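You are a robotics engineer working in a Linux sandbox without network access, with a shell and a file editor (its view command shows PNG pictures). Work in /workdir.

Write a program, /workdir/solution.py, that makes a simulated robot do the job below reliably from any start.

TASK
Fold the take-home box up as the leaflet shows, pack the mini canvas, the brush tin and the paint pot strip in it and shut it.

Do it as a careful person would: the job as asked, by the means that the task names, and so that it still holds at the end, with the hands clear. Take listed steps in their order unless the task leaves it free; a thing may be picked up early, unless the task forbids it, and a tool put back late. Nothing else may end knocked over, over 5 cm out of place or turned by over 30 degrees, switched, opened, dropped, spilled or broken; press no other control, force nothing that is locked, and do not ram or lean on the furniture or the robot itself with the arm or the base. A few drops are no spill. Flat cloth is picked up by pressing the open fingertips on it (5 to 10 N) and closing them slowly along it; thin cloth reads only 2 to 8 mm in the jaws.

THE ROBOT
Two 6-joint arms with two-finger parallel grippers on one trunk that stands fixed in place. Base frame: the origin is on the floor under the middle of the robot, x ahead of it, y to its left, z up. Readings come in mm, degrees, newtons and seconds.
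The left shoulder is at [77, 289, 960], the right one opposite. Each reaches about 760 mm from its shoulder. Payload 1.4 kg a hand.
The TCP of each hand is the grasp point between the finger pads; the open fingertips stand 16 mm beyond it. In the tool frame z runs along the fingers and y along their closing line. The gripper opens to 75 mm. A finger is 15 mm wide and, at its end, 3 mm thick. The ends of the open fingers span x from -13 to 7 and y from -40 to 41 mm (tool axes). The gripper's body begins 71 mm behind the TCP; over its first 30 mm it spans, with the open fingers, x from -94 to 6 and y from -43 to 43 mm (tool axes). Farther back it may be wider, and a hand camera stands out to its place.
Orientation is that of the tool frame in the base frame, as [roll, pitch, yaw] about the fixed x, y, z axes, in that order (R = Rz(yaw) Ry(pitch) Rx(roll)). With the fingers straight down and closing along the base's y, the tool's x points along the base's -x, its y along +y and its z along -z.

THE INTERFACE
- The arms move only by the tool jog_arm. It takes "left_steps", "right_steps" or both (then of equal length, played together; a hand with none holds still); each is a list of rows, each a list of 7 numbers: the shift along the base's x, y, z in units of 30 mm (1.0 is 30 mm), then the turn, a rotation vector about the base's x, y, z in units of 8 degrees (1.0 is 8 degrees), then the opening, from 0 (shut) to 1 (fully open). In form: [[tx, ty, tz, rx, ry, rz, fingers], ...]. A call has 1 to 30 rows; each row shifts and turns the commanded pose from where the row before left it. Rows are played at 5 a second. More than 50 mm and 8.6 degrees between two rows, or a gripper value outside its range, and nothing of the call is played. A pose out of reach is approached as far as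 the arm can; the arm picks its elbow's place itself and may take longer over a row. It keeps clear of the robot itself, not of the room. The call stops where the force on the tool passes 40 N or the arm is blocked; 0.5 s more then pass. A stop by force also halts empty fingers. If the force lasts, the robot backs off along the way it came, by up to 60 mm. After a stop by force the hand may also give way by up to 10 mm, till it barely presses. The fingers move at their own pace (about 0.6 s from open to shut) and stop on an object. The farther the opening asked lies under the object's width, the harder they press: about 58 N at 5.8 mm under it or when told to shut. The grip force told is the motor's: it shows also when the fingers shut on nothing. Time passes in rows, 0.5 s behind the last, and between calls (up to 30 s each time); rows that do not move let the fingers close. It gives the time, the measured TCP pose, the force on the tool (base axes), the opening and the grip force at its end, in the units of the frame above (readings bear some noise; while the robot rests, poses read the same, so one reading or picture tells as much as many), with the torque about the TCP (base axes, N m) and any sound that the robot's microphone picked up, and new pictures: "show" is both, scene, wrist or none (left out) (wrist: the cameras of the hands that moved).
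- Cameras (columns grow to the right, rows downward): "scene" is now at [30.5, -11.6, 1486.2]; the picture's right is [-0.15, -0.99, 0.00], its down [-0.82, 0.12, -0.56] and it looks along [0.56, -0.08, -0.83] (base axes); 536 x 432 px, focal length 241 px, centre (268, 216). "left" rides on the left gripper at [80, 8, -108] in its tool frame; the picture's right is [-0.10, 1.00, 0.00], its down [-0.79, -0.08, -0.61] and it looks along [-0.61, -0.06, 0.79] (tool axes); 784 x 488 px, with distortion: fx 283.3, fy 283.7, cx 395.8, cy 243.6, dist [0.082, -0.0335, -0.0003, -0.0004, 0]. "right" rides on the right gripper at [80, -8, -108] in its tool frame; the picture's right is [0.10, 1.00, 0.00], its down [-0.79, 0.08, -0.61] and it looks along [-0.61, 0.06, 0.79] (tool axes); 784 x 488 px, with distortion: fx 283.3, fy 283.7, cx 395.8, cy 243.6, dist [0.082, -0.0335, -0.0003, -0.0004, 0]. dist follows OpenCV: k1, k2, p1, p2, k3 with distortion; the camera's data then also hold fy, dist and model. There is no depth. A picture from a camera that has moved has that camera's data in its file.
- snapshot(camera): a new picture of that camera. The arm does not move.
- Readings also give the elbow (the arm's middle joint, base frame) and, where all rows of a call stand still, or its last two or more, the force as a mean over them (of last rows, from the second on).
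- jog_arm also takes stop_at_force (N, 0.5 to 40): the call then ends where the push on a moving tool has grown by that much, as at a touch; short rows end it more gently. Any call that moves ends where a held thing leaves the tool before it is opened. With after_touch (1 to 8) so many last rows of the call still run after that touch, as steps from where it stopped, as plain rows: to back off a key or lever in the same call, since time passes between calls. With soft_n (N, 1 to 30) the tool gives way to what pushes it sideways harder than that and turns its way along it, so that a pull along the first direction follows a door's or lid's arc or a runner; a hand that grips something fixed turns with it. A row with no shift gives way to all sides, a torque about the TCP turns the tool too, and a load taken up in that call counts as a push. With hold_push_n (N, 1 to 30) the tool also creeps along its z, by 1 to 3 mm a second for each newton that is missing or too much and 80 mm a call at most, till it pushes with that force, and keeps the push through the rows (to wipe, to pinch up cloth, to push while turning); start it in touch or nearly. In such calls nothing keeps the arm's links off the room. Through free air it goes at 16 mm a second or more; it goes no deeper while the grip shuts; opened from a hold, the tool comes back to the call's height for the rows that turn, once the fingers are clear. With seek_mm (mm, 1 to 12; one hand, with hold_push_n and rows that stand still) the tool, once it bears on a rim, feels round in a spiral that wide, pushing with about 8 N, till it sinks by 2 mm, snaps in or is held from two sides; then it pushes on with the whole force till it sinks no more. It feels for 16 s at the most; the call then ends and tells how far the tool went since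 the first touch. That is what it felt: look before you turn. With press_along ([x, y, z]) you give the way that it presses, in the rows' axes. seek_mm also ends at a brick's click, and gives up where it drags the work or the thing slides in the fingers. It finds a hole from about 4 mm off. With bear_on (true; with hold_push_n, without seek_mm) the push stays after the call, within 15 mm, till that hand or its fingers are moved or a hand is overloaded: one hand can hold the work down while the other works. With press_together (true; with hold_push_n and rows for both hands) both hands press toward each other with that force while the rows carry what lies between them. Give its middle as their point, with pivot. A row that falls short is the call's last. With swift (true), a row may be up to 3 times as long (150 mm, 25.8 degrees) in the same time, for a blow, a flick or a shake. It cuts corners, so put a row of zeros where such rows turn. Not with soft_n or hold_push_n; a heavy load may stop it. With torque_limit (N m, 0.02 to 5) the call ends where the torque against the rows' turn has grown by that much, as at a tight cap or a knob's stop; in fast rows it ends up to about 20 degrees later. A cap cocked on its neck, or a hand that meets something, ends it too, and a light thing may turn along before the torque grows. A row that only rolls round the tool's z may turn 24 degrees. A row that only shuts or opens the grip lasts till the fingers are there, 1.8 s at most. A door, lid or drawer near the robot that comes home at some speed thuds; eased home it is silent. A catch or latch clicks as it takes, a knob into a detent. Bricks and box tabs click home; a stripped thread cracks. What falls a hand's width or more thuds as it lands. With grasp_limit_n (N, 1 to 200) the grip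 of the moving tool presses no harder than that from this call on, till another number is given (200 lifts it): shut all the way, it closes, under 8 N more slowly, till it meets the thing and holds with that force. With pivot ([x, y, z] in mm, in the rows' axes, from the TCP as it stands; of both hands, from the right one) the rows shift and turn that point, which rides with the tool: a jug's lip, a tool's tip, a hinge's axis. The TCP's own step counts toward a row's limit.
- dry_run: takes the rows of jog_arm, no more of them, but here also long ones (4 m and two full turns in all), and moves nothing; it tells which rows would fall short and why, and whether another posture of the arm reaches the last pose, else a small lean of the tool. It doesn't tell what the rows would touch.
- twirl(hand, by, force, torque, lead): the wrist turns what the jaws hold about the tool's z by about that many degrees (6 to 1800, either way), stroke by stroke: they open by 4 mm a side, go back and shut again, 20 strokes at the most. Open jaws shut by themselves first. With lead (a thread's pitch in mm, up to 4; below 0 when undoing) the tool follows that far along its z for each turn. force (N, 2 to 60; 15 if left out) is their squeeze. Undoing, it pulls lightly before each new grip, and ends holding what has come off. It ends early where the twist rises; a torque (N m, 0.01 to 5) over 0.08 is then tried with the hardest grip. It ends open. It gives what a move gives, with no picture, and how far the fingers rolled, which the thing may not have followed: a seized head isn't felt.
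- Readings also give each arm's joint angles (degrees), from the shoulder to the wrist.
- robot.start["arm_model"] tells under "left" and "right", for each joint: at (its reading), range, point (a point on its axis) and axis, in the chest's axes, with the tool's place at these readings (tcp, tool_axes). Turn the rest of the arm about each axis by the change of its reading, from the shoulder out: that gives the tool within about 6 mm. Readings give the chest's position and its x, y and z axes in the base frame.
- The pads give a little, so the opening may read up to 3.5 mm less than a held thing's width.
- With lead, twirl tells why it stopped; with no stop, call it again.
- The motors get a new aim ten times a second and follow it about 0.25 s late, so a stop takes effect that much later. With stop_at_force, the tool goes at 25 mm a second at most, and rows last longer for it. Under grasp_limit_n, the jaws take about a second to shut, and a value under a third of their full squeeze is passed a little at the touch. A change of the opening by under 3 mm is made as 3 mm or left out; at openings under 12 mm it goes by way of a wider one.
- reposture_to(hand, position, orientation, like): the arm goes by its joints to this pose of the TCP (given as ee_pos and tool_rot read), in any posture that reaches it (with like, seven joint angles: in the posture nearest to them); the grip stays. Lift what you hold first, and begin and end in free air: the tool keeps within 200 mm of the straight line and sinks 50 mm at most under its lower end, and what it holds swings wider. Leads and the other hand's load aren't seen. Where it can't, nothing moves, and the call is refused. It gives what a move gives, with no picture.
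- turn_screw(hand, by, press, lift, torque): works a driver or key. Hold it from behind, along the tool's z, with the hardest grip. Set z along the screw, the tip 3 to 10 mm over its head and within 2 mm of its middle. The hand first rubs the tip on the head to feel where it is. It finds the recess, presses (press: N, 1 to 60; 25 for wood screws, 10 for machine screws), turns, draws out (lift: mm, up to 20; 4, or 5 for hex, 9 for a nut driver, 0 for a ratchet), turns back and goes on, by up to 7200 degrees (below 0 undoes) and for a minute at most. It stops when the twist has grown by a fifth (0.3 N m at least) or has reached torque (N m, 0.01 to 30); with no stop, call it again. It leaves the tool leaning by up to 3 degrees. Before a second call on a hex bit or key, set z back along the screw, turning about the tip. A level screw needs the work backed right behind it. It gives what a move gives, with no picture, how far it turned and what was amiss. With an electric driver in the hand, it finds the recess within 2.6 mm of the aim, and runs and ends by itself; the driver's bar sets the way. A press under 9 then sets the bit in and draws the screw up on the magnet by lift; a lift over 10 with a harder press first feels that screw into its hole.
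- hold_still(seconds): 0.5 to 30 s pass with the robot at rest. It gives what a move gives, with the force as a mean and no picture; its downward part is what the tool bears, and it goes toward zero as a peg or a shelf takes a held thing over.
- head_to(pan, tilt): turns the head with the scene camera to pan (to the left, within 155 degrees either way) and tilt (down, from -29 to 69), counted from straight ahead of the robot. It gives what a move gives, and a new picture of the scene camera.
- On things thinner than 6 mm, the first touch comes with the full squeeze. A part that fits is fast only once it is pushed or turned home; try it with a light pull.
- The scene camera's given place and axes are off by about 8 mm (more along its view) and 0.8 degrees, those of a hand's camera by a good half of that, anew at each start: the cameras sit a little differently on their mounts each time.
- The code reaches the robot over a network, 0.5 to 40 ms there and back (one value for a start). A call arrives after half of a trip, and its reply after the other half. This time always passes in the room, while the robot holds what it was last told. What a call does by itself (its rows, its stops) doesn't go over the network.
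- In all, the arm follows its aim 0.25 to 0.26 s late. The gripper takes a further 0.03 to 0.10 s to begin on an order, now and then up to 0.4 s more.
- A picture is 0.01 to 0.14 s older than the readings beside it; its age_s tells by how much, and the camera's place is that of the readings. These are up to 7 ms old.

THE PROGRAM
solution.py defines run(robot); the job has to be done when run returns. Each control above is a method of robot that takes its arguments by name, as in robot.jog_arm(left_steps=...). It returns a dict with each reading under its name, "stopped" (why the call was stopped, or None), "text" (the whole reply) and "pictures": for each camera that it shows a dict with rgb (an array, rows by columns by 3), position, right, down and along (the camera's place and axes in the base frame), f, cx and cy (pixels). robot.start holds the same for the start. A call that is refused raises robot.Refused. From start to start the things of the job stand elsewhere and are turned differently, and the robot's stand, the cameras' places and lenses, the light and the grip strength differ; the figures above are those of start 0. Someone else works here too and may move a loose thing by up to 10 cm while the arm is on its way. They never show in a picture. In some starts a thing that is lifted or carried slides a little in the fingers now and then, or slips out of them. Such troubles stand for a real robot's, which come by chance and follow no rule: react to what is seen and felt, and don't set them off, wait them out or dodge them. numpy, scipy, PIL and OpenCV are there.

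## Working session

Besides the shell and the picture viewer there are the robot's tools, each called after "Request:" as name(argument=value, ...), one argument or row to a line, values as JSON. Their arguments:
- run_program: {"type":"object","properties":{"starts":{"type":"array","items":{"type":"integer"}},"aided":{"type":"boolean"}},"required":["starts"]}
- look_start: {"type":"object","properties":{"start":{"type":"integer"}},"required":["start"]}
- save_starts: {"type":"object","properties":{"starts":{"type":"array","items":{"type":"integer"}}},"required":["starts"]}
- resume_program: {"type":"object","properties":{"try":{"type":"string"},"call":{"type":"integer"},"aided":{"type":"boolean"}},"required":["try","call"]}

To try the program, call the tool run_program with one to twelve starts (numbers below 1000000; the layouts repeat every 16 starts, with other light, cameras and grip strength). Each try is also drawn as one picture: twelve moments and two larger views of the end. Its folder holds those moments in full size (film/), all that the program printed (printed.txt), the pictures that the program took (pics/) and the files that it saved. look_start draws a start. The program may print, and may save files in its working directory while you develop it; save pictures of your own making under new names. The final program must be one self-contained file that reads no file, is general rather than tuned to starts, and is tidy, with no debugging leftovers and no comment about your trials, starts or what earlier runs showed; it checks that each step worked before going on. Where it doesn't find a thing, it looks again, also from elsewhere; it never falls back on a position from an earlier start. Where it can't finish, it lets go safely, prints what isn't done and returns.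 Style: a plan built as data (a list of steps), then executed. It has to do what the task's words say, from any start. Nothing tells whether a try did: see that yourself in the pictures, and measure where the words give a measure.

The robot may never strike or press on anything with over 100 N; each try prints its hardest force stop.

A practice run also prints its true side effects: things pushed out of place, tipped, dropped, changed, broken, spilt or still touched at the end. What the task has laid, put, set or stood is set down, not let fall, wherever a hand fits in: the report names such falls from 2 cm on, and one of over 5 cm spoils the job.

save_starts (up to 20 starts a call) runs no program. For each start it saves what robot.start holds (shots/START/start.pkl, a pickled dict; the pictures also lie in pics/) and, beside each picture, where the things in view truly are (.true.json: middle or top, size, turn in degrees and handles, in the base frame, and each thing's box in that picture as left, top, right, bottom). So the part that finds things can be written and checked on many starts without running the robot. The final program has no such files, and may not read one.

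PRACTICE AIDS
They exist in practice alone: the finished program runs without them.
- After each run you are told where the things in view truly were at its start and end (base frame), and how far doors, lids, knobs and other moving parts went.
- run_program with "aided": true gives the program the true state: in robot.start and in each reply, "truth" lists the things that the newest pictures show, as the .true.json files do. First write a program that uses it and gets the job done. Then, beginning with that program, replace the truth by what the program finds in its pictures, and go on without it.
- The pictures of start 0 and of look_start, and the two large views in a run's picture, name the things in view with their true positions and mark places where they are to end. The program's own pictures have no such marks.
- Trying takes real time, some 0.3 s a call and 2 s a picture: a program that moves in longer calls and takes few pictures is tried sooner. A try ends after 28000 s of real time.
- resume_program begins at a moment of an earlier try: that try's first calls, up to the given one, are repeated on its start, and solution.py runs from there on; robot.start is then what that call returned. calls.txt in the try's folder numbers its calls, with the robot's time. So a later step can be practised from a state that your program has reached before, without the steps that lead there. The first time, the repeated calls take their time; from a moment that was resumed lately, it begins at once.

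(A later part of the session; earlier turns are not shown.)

```bash
cd /workdir/src; cat arm.py model.py
```

```text
HANDS = ('left', 'right')
TIP = np.array([2.0, 0.0, 16.0])
LINK_MASSES = (1.24, 0.85, 0.46, 0.35, 0.7)
ERROR_SIZE = np.r_[[2.5] * 6, [0.2, 0.15, 0.6], [1.0] * 3, [10.0] * 3, [0.08] * 6, [0.5] * 3]
ERROR_MEAN = np.r_[[0.0] * 6, [0.05, 0.0, 0.5], 0, 0, 0, 0, 0, 0, [0.2, 0.1, 0.05, 0.0, 0.1, 0.06], 0, 0, 0]

JOINT_STIFFNESS = np.radians([80e3, 80e3, 80e3, 10e3, 10e3, 10e3])

UNMODELLED = np.diag([0.25] * 3 + [1.0] * 3) ** 2
LINK_FLEX = np.array([0.04, 0.04, 0.04, 0.4, 0.4, 0.4])
MOST_LEAD = 92.0

class Arm:
    load, extra = np.zeros(6), np.zeros(3)

    def __init__(self, start, name):
        self.name = name
        self.kin = Kin(start, name)
        self.read(start)
        cam = Cam(start['pictures'][name])
        p, R = np.array(start[name + '_ee_pos']), rpy(start[name + '_tool_rot'])
        self.mount_R, self.mount_t = R.T @ cam.R, R.T @ (cam.t - p)
        self.cmd = (p, R)
        self.goal = self.q.copy()
        self.side = np.zeros(6)
        self.up = np.array([0.42, 0.9, 0.75, 0.9, 0.8, 0.7])
        self.down = -np.array([0.42, 1.1, 1.2, 0.9, 0.8, 0.7])
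        self.q_cmd = self.q.copy()
        self.opening = 75.0
        self.error = ERROR_MEAN.copy()
        self.fix = np.zeros(6)
        self.seen = []

    def read(self, reply):
        self.q = self.kin.ik(np.array(reply[self.name + '_ee_pos']), rpy(reply[self.name + '_tool_rot']), np.array(reply[self.name + '_joint angles'])[USED], clip=False)[0]
        self.gap, self.squeeze = reply[self.name + '_finger_gap'], reply[self.name + '_finger_force']
        self.force = np.array(reply[self.name + '_force'])

    def gravity(self, q):
        p, R, pts, axs = self.kin.chain(q)
        at = [(pts[1] + pts[2]) / 2, (pts[2] + pts[3]) / 2, (pts[3] + pts[4]) / 2, pts[5], p + R @ [-35, 0, -85]]
        moment = [sum(m * (c - pts[j]) for m, c in zip(LINK_MASSES[j - 1:], at[j - 1:])) for j in (1, 2, 3)]
        return np.array([0, *(np.cross(m, -0.00981 * Z) @ a for m, a in zip(moment, axs[1:4])), 0, 0])

    def yielding(self, q, wrench):
        """How far the joints' aims must lead for the hand to push with this force (N) and torque (N mm)."""
        return self.torque(q, wrench) / JOINT_STIFFNESS + self.flex(q, wrench)

    def bearable(self, q, wrench):
        """The wrench, scaled down so that the aim doesn't lead so far that the arm counts as blocked."""
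        lead = self.kin.jac(q) @ self.yielding(q, wrench)
        return wrench / max(1, np.linalg.norm(lead[:3]) / MOST_LEAD, np.linalg.norm(lead[3:]) / 19)

    def torque(self, q, wrench):
        return self.kin.jac(q).T @ (wrench * np.r_[[180 / np.pi] * 3, 1, 1, 1])

    def flex(self, q, wrench):
        return self.torque(q, wrench) * LINK_FLEX / 1000

    def drag(self, q):
        return np.array([1, 0.4 + 0.125 * abs(self.gravity(q)[1]), 1, 1, 1, 1])

    def joint_error(self, load, side, e):
        return e[:6] + np.r_[0, e[6:9], 0, 0] * load - e[15:21] * side

    def true(self, q=None, side=None, e=None, load=None, fixed=True):
        q = self.q - self.flex(self.q, self.load) if q is None else q
        e = self.error if e is None else e
        p, R = self.kin.fk(q + self.joint_error(self.gravity(q) if load is None else load, self.side if side is None else side, e))
        Q, base = from_rotvec(e[9:12]), self.kin.point[0]
        p, R = Q @ (p - base) + base + e[12:15], Q @ R
        return (p + self.fix[3:], from_rotvec(self.fix[:3]) @ R) if fixed else (p, R)

    def tip(self):
        p, R = self.true()
        return p + R @ TIP

    def solve(self, p, R, q0=None, side=None):
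        q0 = self.goal if q0 is None else q0
        e = self.error
        Q, base = from_rotvec(e[9:12]), self.kin.point[0]
        off = self.joint_error(self.gravity(q0), 0 * q0 if side is None else side, e)
        q, miss = self.kin.ik(Q.T @ (p - self.fix[3:] - e[12:15] - base) + base, Q.T @ from_rotvec(-self.fix[:3]) @ R, q0 + off, clip=False)
        return q - self.joint_error(self.gravity(q - off), 0 * q0 if side is None else side, e), miss

    def reach(self, p, R):
        """Joint angles for a pose, found afresh, or None."""
        toward = p - self.kin.point[0]
        q = np.array([np.degrees(np.arctan2(toward[1], toward[0])), 25, 80, 70, 90, 0.0])
        q[5] = rotvec(self.kin.fk(q)[1].T @ R)[2]
        q, miss = self.solve(p, R, q)
        q = (q + 180) % 360 - 180
        return q if miss < 1 else None

    def slack(self, way, q=None):
        """The least room that the joints keep to their limits along these poses."""
        q, least = self.reach(*way[0][:2]) if q is None else q, 90
        for p, R, *_ in way:
            if q is None:
                return -90
            q, miss = self.solve(p, R, q)
            hull = HAND_HULL @ R.T + p
            least = min(least, self.margin(q) if miss < 1 else -90, np.maximum(hull[:, 0] - 198, hull[:, 2] - 865).min() / 3)
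        return least

    def margin(self, q):
        return np.min(np.minimum(q - self.kin.range[:, 0], self.kin.range[:, 1] - q) - [0, 0, 8, 0, 0, 0])

    def camera(self, pic):
        cam = Cam(pic)
        p, R = self.true()
        cam.R, cam.t = R @ from_rotvec(self.error[21:]) @ self.mount_R, p + R @ self.mount_t
        cam.pivot, cam.mask = p, hand_mask(cam, p, R, hand_parts(self.gap), 4)
        return cam

    def hide(self, cam):
        """Marks what this arm covers in a picture taken from the head."""
        p, R = self.true()
        joints = self.kin.chain(self.q)[2]
        for a, b, radius in zip(joints[1:], joints[2:], (62, 55, 45, 42)):
            for c in np.linspace(a, b, 12):
                depth = (c - cam.t) @ cam.R[:, 2]
                cv2.circle(cam.mask, tuple(int(u) for u in cam.project(c)), int(radius * cam.f[0] * np.linalg.norm(c - cam.t) / max(depth, 150) ** 2), 1, -1)
        cam.mask |= hand_mask(cam, p, R, hand_parts(self.gap) + [HAND_HULL[:12], HAND_HULL[[0, 1, 2, 3, 12, 13, 14, 15]]], 3)

    def learn(self, cam, spread):
        """Takes in where the hand's camera was found to be; what the arm's model can't explain is kept as a passing fix."""
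        q = self.q - self.flex(self.q, self.load)
        self.seen.append((q, self.side.copy(), self.gravity(q), cam.R.copy(), cam.t.copy(), spread))
        self.refit()
        self.fix = UNMODELLED @ np.linalg.solve(UNMODELLED + spread, self.miss(self.seen[-1], self.error))

    def miss(self, obs, e):
        q, side, load, Rc, tc, cov = obs
        p, R = self.true(q, side, e, load, fixed=False)
        Q = Rc @ (R @ from_rotvec(e[21:]) @ self.mount_R).T
        return np.r_[rotvec(Q), tc - p - Q @ R @ self.mount_t]

    def varied(self, most):
        """The newest sightings, with no more than two in like postures."""
        kept = []
        for obs in self.seen[::-1]:
            if len(kept) < most and sum(np.abs(obs[0] - o[0]).max() < 15 for o in kept) < 2:
                kept.append(obs)
        return kept

    def refit(self):
        obs = self.varied(20)
        white = [np.linalg.inv(np.linalg.cholesky(2 * o[5] + UNMODELLED)) for o in obs]
        def res(e):
            return np.concatenate([w @ self.miss(o, e) for o, w in zip(obs, white)] + [(e - ERROR_MEAN) / ERROR_SIZE])
        e = self.error
        for _ in range(2):
            r = res(e)
            J = np.stack([(res(e + 0.01 * d) - r) / 0.01 for d in np.eye(len(e))], 1)
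            w = np.r_[1 / np.sqrt(1 + (r[:-len(e)] / 2) ** 2), np.ones(len(e))]
            e = e - np.linalg.solve(J.T @ (J * w[:, None]), J.T @ (w * r))
        self.error = e

FINGER_PARTS = [
    [(7, 0, 16), (7, 1.6, 16), (-3, 0, 16), (-3, 1.6, 16), (7, 0, -4), (7, 5, -4), (-23, 0, -4), (-23, 5, -4)],
    [(7, 0, -4), (7, 5, -4), (-23, 0, -4), (-23, 5, -4), (7, 0, -45), (7, 23, -45), (-64, 0, -45), (-64, 23, -45)],
    [(7, 0, -45), (7, 24, -45), (-64, 0, -45), (-64, 24, -45), (7, 0, -66), (7, 27, -66), (-80, 0, -66), (-80, 27, -66)],
    [(8, -40, -60), (8, 27, -60), (-80, -40, -60), (-80, 27, -60), (8, -40, -72), (8, 27, -72), (-80, -40, -72), (-80, 27, -72)],
]
BODY_PART = [(x, y, z) for x in (8, -94) for y in (-45, 45) for z in (-70, -150)]

HAND_HULL = np.array(BODY_PART + [(x, y, z) for x, z in ((102, -88), (102, -130), (-4, -270), (-84, -270)) for y in (-30, 30)], float)

def hand_parts(gap):
    parts = [(np.array(part, float) + [0, gap / 2, 0]) * [1, s, 1] for part in FINGER_PARTS for s in (1, -1)]
    return parts + [np.array(BODY_PART, float)]

def finger_points(gap):
    """Points on the fingers' outer edges, from the place between their tips."""
    return np.array([(x, s * (gap / 2 + np.interp(d, [0, 20, 61], [2.6, 6, 24])), -d) for d in range(0, 62, 2) for x in (5, -5 - d) for s in (1, -1)])

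def hand_mask(cam, p, R, parts, grow):
    mask = np.zeros(cam.rgb.shape[:2], np.uint8)
    for part in parts:
        uv = cam.project(part @ R.T + p)
        cv2.fillConvexPoly(mask, cv2.convexHull(np.clip(uv, -3000, 3000).astype(np.int32)), 1)
    return cv2.dilate(mask, np.ones((2 * grow + 1,) * 2, np.uint8))

def between(a, b, s):
    return a[0] + s * (b[0] - a[0]), from_rotvec(s * rotvec(b[1] @ a[1].T)) @ a[1]

class Rig:
    def __init__(self, robot):
        self.robot = robot
        self.reply = robot.start
        self.arm = {h: Arm(robot.start, h) for h in HANDS}
        self.clicks = 0

    def take(self, reply):
        self.reply = reply
        self.clicks += sum(line.count('click') for line in reply['text'].split('\n') if line.startswith('heard'))
        for arm in self.arm.values():
            arm.read(reply)

    def joint_path(self, arm, way, speed):
        """way: list of (p, R[, opening[, wrench]]); gives joint goals, openings and wrenches, one for each row."""
        pose, q, opening, load, out = arm.true(arm.goal, 0 * arm.goal), arm.goal, arm.opening, arm.load, []
        for p, R, *rest in way:
            new = rest[0] if rest and rest[0] is not None else opening
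            wrench = rest[1] if len(rest) > 1 else np.zeros(6)
            n = int(np.ceil(max(0.1, np.linalg.norm(p - pose[0]) / speed, np.linalg.norm(rotvec(R @ pose[1].T)) / min(6.0, 2 + speed / 5), np.linalg.norm(wrench[:3] - load[:3]) / 6)))
            for i in range(1, n + 1):
                q, miss = arm.solve(*between(pose, (p, R), i / n), q)
                if miss > 1 or arm.margin(q) < 0.5:
                    raise Trouble(f'the {arm.name} hand cannot reach {np.round(p)} {np.round(q)}')
                push = load + (wrench - load) * i / n
                out.append((q, new, arm.bearable(q, push)))
            pose, opening, load = (p, R), new, wrench
        return out

    def play(self, paths, show=None, from_reading=False, **options):
        n = max(len(path) for path in paths.values())
        rows = {h: [] for h in paths}
        for i in range(n):
            steps = {}
            for h, path in paths.items():
                arm = self.arm[h]
                q, arm.opening, arm.load = path[min(i, len(path) - 1)]
                arm.side = np.clip(arm.side + (q - arm.goal) / 0.05, -1, 1)
                if from_reading:
                    off = q + arm.flex(q, arm.load) - arm.q + arm.error[15:21] * arm.side
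                    arm.side = np.where(np.abs(off) > 0.15, np.sign(off), arm.side)
                arm.goal = q
                lead = np.where(arm.side > 0, arm.up, -arm.down) * arm.side * arm.drag(q) + arm.error[15:21] * arm.side
                arm.q_cmd = np.clip(q + lead + arm.yielding(q, arm.load), arm.kin.range[:, 0] + 0.4, arm.kin.range[:, 1] - 0.4)
                p, R = arm.kin.fk(arm.q_cmd)
                steps[h] = np.r_[(p - arm.cmd[0]) / 30, rotvec(R @ arm.cmd[1].T) / 8]
                arm.cmd = (p, R)
            k = int(np.ceil(max(0.1, *(max(np.linalg.norm(s[:3]) / 1.6, np.linalg.norm(s[3:]) / 1.05) for s in steps.values()))))
            for h, s in steps.items():
                rows[h] += [[*map(float, s / k), float(np.clip(self.arm[h].opening / 75, 0, 1))]] * k
        n = len(rows[h])
        for i in range(0, n, 30):
            args = {h + '_steps': r[i:i + 30] for h, r in rows.items()}
            if show and i + 30 >= n:
                args['show'] = show
            self.take(self.robot.jog_arm(**args, **options))
            if self.reply['stopped'] or 'out of reach' in self.reply['text']:
                self.recover(paths)
                return False
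        return True

    def recover(self, moved):
        """A stop sets both hands' aims to where they are; a hand that only held something takes up its push again."""
        for h, arm in self.arm.items():
            if h in moved or self.reply['stopped']:
                arm.cmd = arm.kin.fk(arm.q)
            if h in moved:
                arm.goal, arm.q_cmd, arm.side, arm.load = arm.q.copy(), arm.q.copy(), np.zeros(6), np.zeros(6)
        for h, arm in self.arm.items():
            if h not in moved and self.reply['stopped']:
                self.play({h: [(arm.goal, arm.opening, arm.load * s) for s in (0.25, 0.5, 0.75, 1)]})

    def move(self, ways, speed=30, settle=0, **options):
        paths = {h: self.joint_path(self.arm[h], way, speed) for h, way in ways.items()}
        for h in ways:
            self.arm[h].extra = np.zeros(3)
        n = max(len(path) for path in paths.values()) + (4 if settle else 0)
        ok = self.play({h: path + path[-1:] * (n - len(path)) for h, path in paths.items()}, **options)
        for n in range(settle if ok else 0):
            if not self.settle(list(ways), 3.0 if n else 1.2):
                break
        return ok

    def follow(self, h, way, most, speed=8, within=3.0, tries=4):
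        """Follows waypoints against an uncertain load, adding the more push the more the hand lags; gives the last lag."""
        arm = self.arm[h]
        for p, R, opening, wrench in way:
            lever = np.vstack([np.eye(3), np.cross(R @ TIP, np.eye(3)).T])
            for _ in range(tries):
                extra = arm.extra / max(1, np.linalg.norm(arm.extra) / most)
                path = self.joint_path(arm, [(p, R, opening, wrench + lever @ extra)], speed)
                self.play({h: path + path[-1:]}, from_reading=True)
                lag = p + R @ TIP - arm.tip()
                give = np.stack([(arm.kin.jac(arm.goal) @ arm.yielding(arm.goal, w))[:3] for w in lever.T], 1)
                arm.extra = extra + 0.55 * np.linalg.solve(give + 0.3 * np.eye(3), lag)
                if np.linalg.norm(lag) < within:
                    break
        return lag

    def swing(self, goals):
        """Moves hands through free air by their joints; goals: hand -> (p, R, opening)."""
        paths = {}
        for h, (p, R, opening, *_) in goals.items():
            arm = self.arm[h]
            arm.fix = np.zeros(6)
            q = arm.reach(p, R)
            if q is None or arm.margin(q) < 0.5:
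                raise Trouble(f'the {h} hand cannot reach {np.round(p)} {q}')
            (p0, R0), (p1, R1) = arm.kin.fk(arm.goal), arm.kin.fk(q)
            n = int(np.ceil(max(1, np.linalg.norm(p1 - p0) / 36, np.abs(q - arm.goal).max() / 7, np.linalg.norm(rotvec(R1 @ R0.T)) / 7)))
            paths[h] = [(arm.goal + (q - arm.goal) * min(1, i / n), opening, np.zeros(6)) for i in range(1, n + 3)]
        return self.play(paths)

    def go(self, h, p, R, *opening, **options):
        return self.move({h: [(np.array(p, float), R, *opening)]}, **options)

    def settle(self, hands, within):
        paths = {}
        for h in hands:
            arm = self.arm[h]
            lead = (arm.q_cmd - arm.q) / arm.drag(arm.q)
            arm.up += 0.7 * np.where(arm.side > 0.99, np.clip(lead, 0.2, 2.2) - arm.up, 0)
            arm.down += 0.7 * np.where(arm.side < -0.99, np.clip(lead, -2.2, -0.2) - arm.down, 0)
            want, have = arm.true(arm.goal, 0 * arm.goal), arm.true()
            if np.linalg.norm(want[0] - have[0]) > within:
                off = arm.goal - (arm.q - arm.error[15:21] * arm.side)
                arm.side = np.where(np.abs(off) > 0.12, np.sign(off), arm.side)
                paths[h] = [(arm.goal, arm.opening, arm.load)] * 4
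        return bool(paths) and self.play(paths)

    def wait(self, seconds):
        self.take(self.robot.hold_still(seconds=seconds))

    def picture(self, name):
        pic = self.robot.snapshot(camera=name)['pictures'][name]
        return self.arm[name].camera(pic) if name in HANDS else Cam(pic)

def tool(along, camera_side):
    z = unit(along)
    x = unit(np.array(camera_side, float) - z * (z @ camera_side))
    return np.c_[x, np.cross(z, x), z]

class Trouble(Exception):
    pass

def find_tips(cam, p, R, gap):
    out = []
    for s in (1, -1):
        u = cam.project(p + R @ [7, s * (gap / 2 + 1), 16])
        x0, y0 = int(u[0]) - 30, int(u[1]) - 35
        w = cv2.resize(cam.rgb[y0:y0 + 80, x0:x0 + 60, 0].astype(np.float32), None, fx=4, fy=4, interpolation=cv2.INTER_CUBIC)
        _, label = cv2.connectedComponents((w < (np.percentile(w, 3) + np.percentile(w, 70)) / 2).astype(np.uint8))
        if not label[-1].any():
            return None
        ys, xs = np.nonzero(label == np.bincount(label[-1][label[-1] > 0]).argmax())
        top = ys.min()
        out.append([x0 + (xs[(ys >= top + 2) & (ys < top + 6)].mean() + 0.5) / 4 - 0.5, y0 + top / 4 - 0.5])
    r = cam.ray(np.array(out)) @ R
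    A, span = np.c_[r[0], -r[1]], np.array([0, gap + 2.0, 0])
    k = np.linalg.lstsq(A, span, rcond=None)[0]
    return np.array([7, 0, 13.2]) - (r[0] * k[0] + r[1] * k[1]) / 2 if np.linalg.norm(A @ k - span) < 3 else None
TABLE = 730.0
CARD = 2.8

def mirrored(half):
    return half + [(-x, y) for x, y in half[::-1]]

def make_panels():
    """name: (parent, hinge point, hinge axis, outline in the flat blank)."""
    p = {
        'base': (None, (0, 0), (0, 0), mirrored([(86.4, -91.6), (86.4, 91.6)])),
        'front': ('base', (0, -91.6), (-1, 0), mirrored([(87.4, -144.6), (87.4, -91.6)])),
        'top': ('front', (0, -144.6), (-1, 0), mirrored([(83.3, -151.4), (83.3, -144.6)])),
        'inner': ('top', (0, -151.4), (-1, 0), mirrored([(30.8, -200.6), (31.5, -203.4), (63.8, -203.4), (64.5, -200.6), (81, -200.6), (83.3, -151.4)])),
        'back': ('base', (0, 91.6), (1, 0), mirrored([(87, 91.6), (87, 144.4)])),
        'lid': ('back', (0, 144.4), (1, 0), mirrored([(82.5, 144.4), (82.5, 316)])),
        'flap': ('lid', (0, 316), (1, 0), mirrored([(76.5, 316), (66, 361)])),
    }
    for n, s in (('N', 1), ('F', -1)):
        def half(points):
            return [(s * x, y) for x, y in points][::s]
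        p['side' + n] = ('base', (s * 86.4, 0), (0, -s), half([(86.4, -88), (139.7, -88), (139.7, 88), (86.4, 88)]))
        p['fear' + n] = ('side' + n, (0, -88.2), (-1, 0), half([(89, -147.2), (128.5, -147.2), (138, -126.5), (138, -88), (89, -88)]))
        p['bear' + n] = ('side' + n, (0, 88.2), (1, 0), half([(89, 88), (138, 88), (138, 126), (128.5, 146.5), (89, 146.5)]))
        p['wing' + n] = ('lid', (s * 82.5, 0), (0, -s), half([(82.5, 147.5), (99.5, 155.5), (113, 172), (126, 197), (126, 287), (82.5, 309)]))
    return p

PANELS = make_panels()

def frames(angles):
    """Where each panel's flat coordinates lie in the box's frame: name -> (R, t)."""
    out = {}
    for name, (parent, point, axis, _) in PANELS.items():
        if parent is None:
            out[name] = (np.eye(3), np.zeros(3))
            continue
        R, t = out[parent]
        Q = rot([*axis, 0], angles.get(name, 0.0))
        h = np.array([*point, CARD / 2])
        out[name] = (R @ Q, R @ (h - Q @ h) + t)
    return out

HINGES = list(PANELS)[1:]

def carried(name):
    """A panel and all that hang on it."""
    return [name] + [n for child, p in PANELS.items() if p[0] == name for n in carried(child)]

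def inside(outline, points):
    """Which points lie in the convex hull of an outline."""
    walls = ConvexHull(outline).equations
    return (points[..., :2] @ walls[:, :2].T + walls[:, 2]).max(-1) < 0

class Box:
    """Where the blank lies and how far its hinges are bent. In its frame y runs from the front to the lid."""

    def __init__(self, x, y, yaw, angle=None):
        self.place = np.array([x, y, yaw], float)
        self.angle = dict(angle or dict.fromkeys(HINGES, 0.0))

    @property
    def R(self):
        return rot(Z, self.place[2])

    @property
    def t(self):
        return np.r_[self.place[:2], TABLE]

    def frames(self, **angles):
        return frames({**self.angle, **angles})

    def point(self, name, flat, **angles):
        R, t = self.frames(**angles)[name]
        return R @ flat + t

    def world_frames(self, **angles):
        R, t = self.R, self.t
        return {name: (R @ Q, R @ s + t) for name, (Q, s) in self.frames(**angles).items()}
```

```bash
cd /workdir/src; grep -n "def curl" -A32 ../src_082/job2.py | cut -c1-220; ls ../runs | tail -40 | tr '\n' ' '; for d in ../runs/08[0-3]_start*; do echo -n "$(basename $d) $(tail -1 $d/log.txt) $(ls $d | grep ck_ | sed 's/ck_//;s/.pkl//' | sort -n | tail -1); "; done
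```

```text
223:    def curl(self):
224-        """With one finger outside the upright front wall, the other rolls the wall top and the inner wall over the ears."""
225-        h, rest, upright = 'left', self.box.angle['top'] + self.box.angle['inner'], tool(-Z, X)
226-
227-        def span(curl, opened=1.0, push=0, brace=0):
228-            top = min(curl, 92)
229-            upper = self.box.point('inner', [18, -187, -1], front=90, top=top, inner=curl - top)
230-            lower = self.box.point('front', [18, -np.interp(curl, [100, 135, 180], [136, 120, 112]), -1], front=90)
231-            Q, gap = rot(X, np.clip(np.degrees(np.arctan2(*(upper - lower)[:0:-1])), 0, 58)), opened * np.linalg.norm(upper - lower)
232-            return self.pose(lower + gap / 2 * Q @ Y, Q @ upright, gap, [(upper, push * unit([0, -0.42, -0.9])), (lower, brace * Y)])
233-
234-        self.rig.move({h: [span(rest, s, 0, 3) for s in (0.2, 0.4, 0.6, 0.8, 1)]}, speed=8)
235-        self.tell('open', h, peek=True)
236-        for curl, push, brace in ((60, 1, 3), (75, 3, 2), (90, 5, 1), (100, 9, 0), (110, 12, 0), (120, 12, 0), (130, 9, 0), (145, 6, 0), (160, 4, 0)):
237-            self.rig.move({h: [span(max(curl, rest), 1, push, brace)] * 4}, speed=8)
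238-            self.tell(f'curl {curl}', h, peek=True)
239-        self.rig.follow(h, [self.pose([18, -81, 18], upright, 26)], 14, within=4)
240-        self.tell('low', h, peek=True)
241-
242-    def iron(self):
243-        """Squeezes the double wall at its foot and strokes it downward, which drives the tabs into their slots."""
244-        h = 'left'
245-
246-        def at(y, z, opening, press=0):
247-            tip = np.array([18, y, z])
248-            return self.pose(tip, tool(-Z, X), opening, [(tip, -press * Z)])
249-
250-        self.rig.move({h: [at(-83, 20, 22)] * 3}, speed=6, settle=1, grasp_limit_n=30)
251-        for y, gap in ((-85, 18), (-87, 13), (-88, 0), (-88, 0)):
252-            self.rig.move({h: [at(y, 20, gap)] * 5})
253-        self.tell('shut', h, peek=True)
254-        self.rig.move({h: [at(-88, 20, 0)] * 4}, grasp_limit_n=8)
255-        self.rig.move({h: [at(-88, 12, 0, press) for press in (8, 14, 20) for _ in range(4)]}, speed=4)
076_start10 076_start11 076_start12 076_start14 076_start2 076_start5 076_start6 076_start9 077_start0 077_start12 077_start14 078_start14 079_start14 079_start3 079_start6 079_start9 080_start3 081_start6 082_start0 082_start10 082_start11 082_start12 082_start14 082_start2 082_start3 082_start5 082_start6 082_start9 083_start16 083_start17 083_start18 083_start19 083_start20 083_start21 083_start22 083_start23 083_start25 083_start26 083_start27 083_start28 080_start3 real 19:34:40 - 19:38:00 c; 081_start6 real 19:59:21 - 20:01:59 c; 082_start0 real 20:15:58 - 20:38:56 7; 082_start10 real 20:15:59 - 20:57:06 14; 082_start11 real 20:17:18 - 20:47:59 14; 082_start12 real 20:16:45 - 20:54:27 16; 082_start14 real 20:16:46 - 20:48:09 14; 082_start2 real 20:16:45 - 20:49:25 16; 082_start3 real 20:15:58 - 21:05:19 25; 082_start5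 real 20:15:58 - 20:53:07 14; 082_start6 real 20:17:21 - 20:46:04 14; 082_start9 real 20:16:44 - 21:21:49 25; 083_start16 real 22:21:52 - 22:25:46 ; 083_start17 real 22:21:21 - 23:10:27 18; 083_start18 real 22:22:38 - 23:08:22 15; 083_start19 real 22:21:53 - 23:03:07 26; 083_start20 real 22:22:38 - 22:35:43 6; 083_start21 real 22:21:54 - 23:04:23 26; 083_start22 real 22:21:20 - 22:38:07 7; 083_start23 real 22:22:34 - 23:00:35 16; 083_start25 real 22:21:20 - 22:39:31 7; 083_start26 real 22:21:54 - 23:03:44 26; 083_start27 real 22:21:21 - 23:09:16 15; 083_start28 real 22:22:35 - 22:35:32 3; 
```

```bash
cd /workdir/src; cat spy.py sm.py; python3 sm.py 82 "$(ls ../runs | grep ^082 | sed 's/082_start//' | tr '\n' ',' | sed 's/,$//')" "front wall" " up | open |curl|low|shut|iron" 9 | cut -c1-190 | head -80
```

```text
import pickle, os, base64, zlib, traceback
np.set_printoptions(suppress=True, precision=1, linewidth=200)
NAMES = {'right side': 'sideN', 'left side': 'sideF', 'right front ear': 'fearN', 'left front ear': 'fearF', 'right back ear': 'bearN', 'left back ear': 'bearF', 'front wall': 'front', 'wall top': 'top', 'inner wall': 'inner', 'back wall': 'back', 'lid': 'lid', 'lid flap': 'flap', 'right lid wing': 'wingN', 'left lid wing': 'wingF'}
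class Spy:
    """dev only: logs every call."""
    def __init__(self, robot):
        self.robot, self.start, self.Refused = robot, robot.start, robot.Refused
        self.log, self.n, self.truth, self.rig, self.job, self.told = [], 0, {}, None, None, {}
        self.see(robot.start)
    def see(self, r):
        for t in r.get('truth', []) or []:
            self.truth[t['name'].replace('take-home box ', '')] = dict(t, n=self.n)
    def __getattr__(self, name):
        f = getattr(self.robot, name)
        def call(**kw):
            if vars(self).get('time', 0) > globals().get('CAP', 1e9): raise SystemError('time cap')
            r = f(**kw)
            self.n += 1
            self.see(r)
            self.time = r.get('time_s', self.__dict__.get('time', 0))
            extra = [l[:60] for l in r['text'].split('\n') if not l.startswith(('time_s', 'left_', 'right_', 'chest', 'head', 'left joints', 'right joints', 'truth', 'taken', 'stop'))]
            if r['stopped'] or extra: print('   !', self.n, (r['stopped'] or '')[:70], *extra)
            d = {k: v for k, v in r.items() if k != 'text'}
            d.update(n=self.n, call=name, kw=kw, pictures={c: {k: v for k, v in p.items() if k != 'rgb'} for c, p in (r.get('pictures') or {}).items()})
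            if self.rig is not None:
                d['arms'] = {h: dict(goal=a.goal.copy(), side=a.side.copy(), q_cmd=a.q_cmd.copy(), error=a.error.copy(), fix=a.fix.copy(), mount_t=a.mount_t.copy(), q=a.q.copy(), gap=a.gap, load=a.load.copy()) for h, a in self.rig.arm.items()}
            if getattr(self.job, 'box', None) is not None:
                d['box'] = (self.job.box.place.copy(), dict(self.job.box.angle))
            self.log.append(d)
            return r
        return call
    def ckpt(self, name):
        st = dict(n=self.n, clicks=self.rig.clicks, truth=self.truth, offset=self.__dict__.get('offset'), job={k: (vars(v) if k == 'box' else v) for k, v in vars(self.job).items() if k not in ('rig', 'views')}, arms={h: {k: (vars(v) if k == 'kin' else v) for k, v in vars(a).items()} for h, a in self.rig.arm.items()})
        pickle.dump(st, open(f'ck_{name}.pkl', 'wb'))
        print('CKPT', name, self.n, end=' ')
    def save(self):
        pickle.dump(self.log, open('log.pkl', 'wb'))
    def angles(self):
        return {v: self.truth[k]['now'] for k, v in NAMES.items() if k in self.truth}
    def state(self, full=False):
        if 'take-home box' not in self.truth: return ''
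        b = self.truth['take-home box']
        a = self.angles()
        a['box'] = np.array([*b['centre'], b['yaw'] % 360, b['tilt']], float)
        old = {} if full else self.told
        new = {k: v for k, v in a.items() if np.abs(v - old.get(k, 0)).max() > 1.2}
        old.update(new)
        return ' '.join(f"{k}={','.join(f'{x:.0f}' for x in np.atleast_1d(v))}" for k, v in new.items())

def begin(robot):
    spy = Spy(robot)
    if 'RESUME' in globals():
        st = min((pickle.loads(zlib.decompress(base64.b64decode(r))) for r in RESUME), key=lambda st: sum(np.abs(st['arms'][h]['q'] - np.array(robot.start[h + '_joint angles'])[USED]).sum() for h in HANDS))
        rig = Rig.__new__(Rig); rig.robot, rig.reply, rig.arm, rig.clicks = spy, robot.start, {}, st.get('clicks', 0)
        for h, v in st['arms'].items():
            a = Arm.__new__(Arm); vars(a).update(v)
            k = Kin.__new__(Kin); vars(k).update(v['kin']); a.kin = k
            rig.arm[h] = a
        spy.n = st['n']; spy.truth = {**st['truth'], **spy.truth}; spy.offset = st['offset']
    else:
        rig = Rig(spy)
    spy.rig = rig
    return spy, rig, st if 'RESUME' in globals() else None
#!/usr/bin/env python3
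# sm.py RUN START "step words" [regex to keep] [max lines]
import sys,re,glob
run,starts,words=sys.argv[1:4]; keep=sys.argv[4] if len(sys.argv)>4 else '.'; most=int(sys.argv[5]) if len(sys.argv)>5 else 60
for s in starts.split(','):
    on=False; out=[]
    for l in open(glob.glob(f'/workdir/runs/{int(run):03d}_start{s}')[0]+'/log.txt'):
        l=re.sub(r'CKPT \w+ \d+ ','',l.rstrip())
        if l.startswith('=='): on=bool(re.search(words,l))
        if on and re.search(keep,l):
            l=re.sub(r' \[[\d,]+\|[\d,]+%\]','',l) if 'poor' not in l else l
            out.append(l[:170])
    print(f'--- {s}'); print('\n'.join(out[:most]))
--- 0

--- 10
== fold the front wall up and roll it over  t=824
542 up l 18,-105,25 e=-0,-8,-21/-4,-1,2 F=-2,1,-3 g=0.0/40 sideF=78 fearF=86 front=57 box=380,-177,731,185,0
544 open l 13,-79,67 e=-4,1,-0/-0,1,1 F=-0,-2,-2 g=50.3/1 fearN=93 fearF=90 front=85 top=44
546 curl 60 l 16,-70,67 e=-2,5,5/2,1,-0 F=2,-4,1 g=50.3/0 fearN=103 fearF=99 front=90 top=50
548 curl 75 l 16,-67,61 e=-2,6,4/2,0,-0 F=2,-3,4 g=47.7/0 sideN=77 sideF=81 fearN=110 fearF=104 top=60 inner=6
550 curl 90 l 17,-66,61 e=-1,6,9/1,-1,0 F=2,-2,8 g=47.7/2 sideN=79 sideF=82 fearN=115 fearF=107 front=92 top=61 inner=12
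552 curl 100 l 17,-64,58 e=-1,7,10/2,-1,0 F=1,1,11 g=45.1/3 sideN=82 sideF=84 fearN=118 top=66 inner=16
554 curl 110 l 16,-67,48 e=-2,4,5/1,-1,0 F=1,2,13 g=45.1/4 sideN=92 sideF=89 fearN=119 fearF=106 front=88 top=78 inner=22
556 curl 120 l 17,-67,47 e=-1,5,10/2,-1,0 F=1,1,14 g=43.7/13 top=77 inner=26
--- 11
== fold the front wall up and roll it over  t=925
586 up l 23,-105,26 e=5,-7,-19/-4,-2,1 F=-2,1,-2 g=0.0/41 sideN=78 sideF=80 fearN=84 fearF=86 front=63
588 open l 14,-80,66 e=-3,0,-1/-0,1,0 F=0,-3,-2 g=51.3/1 fearN=88 fearF=88 front=84 top=42
590 curl 60 l 16,-70,68 e=-2,5,6/2,1,-0 F=2,-4,2 g=51.0/0 fearN=100 fearF=99 front=92 top=44 inner=5
592 curl 75 l 16,-68,62 e=-2,5,5/1,1,-0 F=4,-4,4 g=48.4/1 sideN=80 fearN=105 fearF=105 top=56 inner=7
594 curl 90 l 16,-69,60 e=-2,2,9/1,-0,0 F=3,-4,7 g=45.5/1 sideN=82 sideF=82 fearN=107 fearF=107 top=61 inner=14
596 curl 100 l 16,-71,53 e=-2,0,5/0,0,0 F=3,-1,11 g=45.8/2 sideN=85 sideF=85 top=58 inner=35
598 curl 110 l 16,-72,50 e=-2,-0,7/0,0,0 F=0,2,13 g=43.1/2 fearN=104 fearF=104 top=50 inner=52
600 curl 120 l 18,-91,5 e=-0,-16,-32/-5,0,0 F=1,4,4 g=40.5/2 sideN=89 sideF=89 fearN=90 fearF=90 front=89 top=88 inner=76
--- 12
== fold the front wall up and roll it over  t=768
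487 up l 16,-95,52 e=-2,2,5/1,1,-0 F=-0,-2,-1 g=0.0/43 sideN=78 sideF=79 fearN=88 fearF=88 front=84
489 open l 14,-76,73 e=-4,3,6/1,1,-0 F=-1,-4,-1 g=50.7/1 fearN=95 fearF=95 front=90 top=40
491 curl 60 l 17,-69,70 e=-1,6,8/2,1,-1 F=1,-5,3 g=50.7/0 fearN=101 fearF=101 front=92 top=44
493 curl 75 l 16,-66,66 e=-2,6,9/2,1,-1 F=3,-3,5 g=47.6/0 sideN=80 fearN=104 fearF=104 top=54 inner=4
495 curl 90 l 17,-65,61 e=-1,6,10/2,0,-0 F=1,-2,7 g=47.9/1 sideN=82 sideF=82 fearN=107 fearF=107 top=64 inner=10
497 curl 100 l 17,-79,55 e=-1,-7,7/-2,0,0 F=0,0,12 g=45.1/2 sideN=89 sideF=89 fearN=88 fearF=88 front=75 top=89 inner=14
499 curl 110 l 17,-80,54 e=-1,-7,12/-1,0,0 F=0,1,16 g=45.1/1 top=91
501 curl 120 l 17,-81,54 e=-1,-8,16/-1,-0,0 F=1,1,17 g=41.7/4 sideN=90 sideF=90 top=92
--- 14
== fold the front wall up and roll it over  t=903
565 up l 17,-94,57 e=-1,3,10/2,0,-1 F=0,-4,14 g=0.0/28 sideN=78 fearN=87 fearF=87 front=79 top=53 box=409,-147,731,183,0
567 open l 17,-74,80 e=-1,6,12/2,1,-1 F=0,-2,0 g=50.8/0 fearN=94 fearF=93 front=88 top=43
569 curl 60 l 17,-65,75 e=-1,10,13/3,1,-1 F=3,-4,4 g=50.8/0 fearN=100 fearF=99 front=92
571 curl 75 l 16,-63,70 e=-2,9,13/3,1,-1 F=2,-2,6 g=47.7/0 front=90 top=55 inner=5
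573 curl 90 l 15,-64,63 e=-2,7,12/2,1,-1 F=3,-1,8 g=47.9/0 sideN=82 sideF=83 fearN=98 fearF=96 front=85 top=70 inner=9
575 curl 100 l 14,-73,57 e=-3,-1,9/0,1,-0 F=2,-0,12 g=45.0/1 sideN=87 sideF=87 fearN=90 fearF=88 front=77 top=84 inner=14
577 curl 110 l 14,-76,55 e=-4,-4,12/-0,1,-0 F=2,2,16 g=44.9/1 sideN=89 sideF=89 fearN=88 front=72 top=93 inner=12
579 curl 120 l 14,-78,54 e=-4,-5,16/-0,1,-0 F=1,0,18 g=41.7/5 top=94
--- 2
== fold the front wall up and roll it over  t=718
470 up l 19,-93,55 e=0,4,8/2,0,-1 F=4,-5,12 g=0.0/45 sideN=79 fearN=88 fearF=88 front=81 top=52
472 open l 19,-80,65 e=1,0,-2/0,1,-0 F=0,-2,-3 g=50.8/0 front=84 top=43
474 curl 60 l 18,-69,64 e=0,5,2/1,0,-0 F=2,-4,2 g=50.6/0 fearN=100 fearF=100 front=92 top=46 inner=4
476 curl 75 l 17,-68,59 e=-0,5,2/1,0,-0 F=2,-2,3 g=47.8/1 sideN=81 fearN=103 fearF=103 top=59 inner=7
478 curl 90 l 18,-66,56 e=-0,5,4/2,-0,-0 F=3,-2,6 g=47.8/2 sideN=83 sideF=83 fearN=106 fearF=106 top=64 inner=14
480 curl 100 l 15,-81,28 e=-3,-8,-20/-2,0,-0 F=1,1,4 g=45.3/2 sideN=90 sideF=91 fearN=89 fearF=90 front=87 top=84 inner=54
482 curl 110 l 15,-90,18 e=-3,-16,-25/-4,0,0 F=2,0,5 g=45.3/2 sideF=90 front=89 top=96 inner=64
484 curl 120 l 16,-87,16 e=-2,-13,-22/-3,0,0 F=2,-0,6 g=41.4/2
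--- 3
== fold the front wall up and roll it over  t=640
412 up l 18,-96,47 e=0,1,1/-0,0,-0 F=1,-3,-3 g=0.0/38 sideN=77 sideF=78 fearN=88 fearF=88 front=83
414 open l 18,-80,66 e=-0,-0,-1/-0,0,0 F=-0,-3,-1 g=50.9/1 fearN=89 front=84 top=44
416 curl 60 l 17,-70,66 e=-1,5,4/2,0,-0 F=2,-3,1 g=50.7/0 fearN=101 fearF=100 front=92 inner=6
418 curl 75 l 17,-68,59 e=-1,4,2/1,1,-0 F=2,-3,5 g=47.9/1 sideN=81 sideF=81 fearN=105 fearF=105 top=59
420 curl 90 l 17,-68,57 e=-1,3,5/1,0,0 F=3,-2,7 g=45.5/3 sideN=83 sideF=83 fearN=107 fearF=106 top=66 inner=13
422 curl 100 l 15,-75,42 e=-3,-3,-6/-1,0,1 F=2,2,7 g=45.4/3 sideN=92 sideF=91 fearN=98 fearF=95 front=86 top=86 inner=26
424 curl 110 l 16,-90,17 e=-2,-16,-25/-5,0,1 F=-0,4,4 g=42.9/2 sideN=90 fearN=90 fearF=90 front=89 top=95 inner=65
426 curl 120 l 17,-89,15 e=-1,-14,-23/-4,0,0 F=1,3,5 g=42.9/2
--- 5
== fold the front wall up and roll it over  t=680
426 up l 19,-104,20 e=1,-7,-25/-5,-1,2 F=-1,0,-3 g=0.0/36 sideF=79 fearN=84 fearF=86 front=57
428 open l 14,-79,64 e=-4,1,-2/-0,1,1 F=-0,-2,-2 g=50.8/1 fearN=94 fearF=91 front=86 top=45
430 curl 60 l 15,-69,66 e=-3,5,4/1,1,-0 F=2,-4,3 g=50.8/0 fearN=105 fearF=101 front=92 top=48 inner=3
432 curl 75 l 15,-67,60 e=-3,6,4/1,1,-0 F=2,-2,3 g=47.9/1 sideN=77 fearN=111 fearF=107 top=57 inner=7
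434 curl 90 l 15,-67,58 e=-3,5,6/2,0,-0 F=2,-2,6 g=45.5/3 sideN=80 sideF=82 fearN=115 fearF=109 top=65 inner=12
436 curl 100 l 15,-67,57 e=-3,4,9/2,-0,-0 F=2,0,12 g=45.5/2 sideN=82 fearN=117 fearF=110 inner=16
438 curl 110 l 14,-67,56 e=-4,5,13/2,0,0 F=2,2,16 g=43.0/4 sideN=84 sideF=84 top=68
440 curl 120 l 14,-82,51 e=-4,-8,14/-2,0,0 F=2,-0,18 g=40.6/2 sideN=91 sideF=90 fearN=102 fearF=93 front=76 top=89 inner=19
--- 6
== fold the front wall up and roll it over  t=647
410 up l 26,-102,30 e=8,-5,-16/-3,-2,0 F=2,-1,-3 g=0.0/40 sideF=80 fearN=84 fearF=86 front=72
412 open l 17,-80,67 e=-1,1,-1/-0,0,0 F=0,-3,-3 g=50.8/1 sideN=76 fearN=91 fearF=89 front=86
414 curl 60 l 18,-70,66 e=-0,5,4/2,1,-0 F=2,-3,1 g=50.6/0 fearN=102 fearF=100 front=92 top=46 inner=5
416 curl 75 l 17,-68,60 e=-1,5,4/1,0,-1 F=4,-3,3 g=47.7/1 sideN=80 sideF=81 fearN=107 fearF=105 top=58 inner=7
418 curl 90 l 18,-68,60 e=0,3,9/1,-0,-0 F=2,-2,8 g=47.7/1 sideN=82 fearN=108 fearF=106 top=60 inner=14
420 curl 100 l 17,-69,52 e=-1,3,4/1,0,0 F=2,-1,9 g=45.1/2 sideN=86 sideF=86 top=65 inner=28
```

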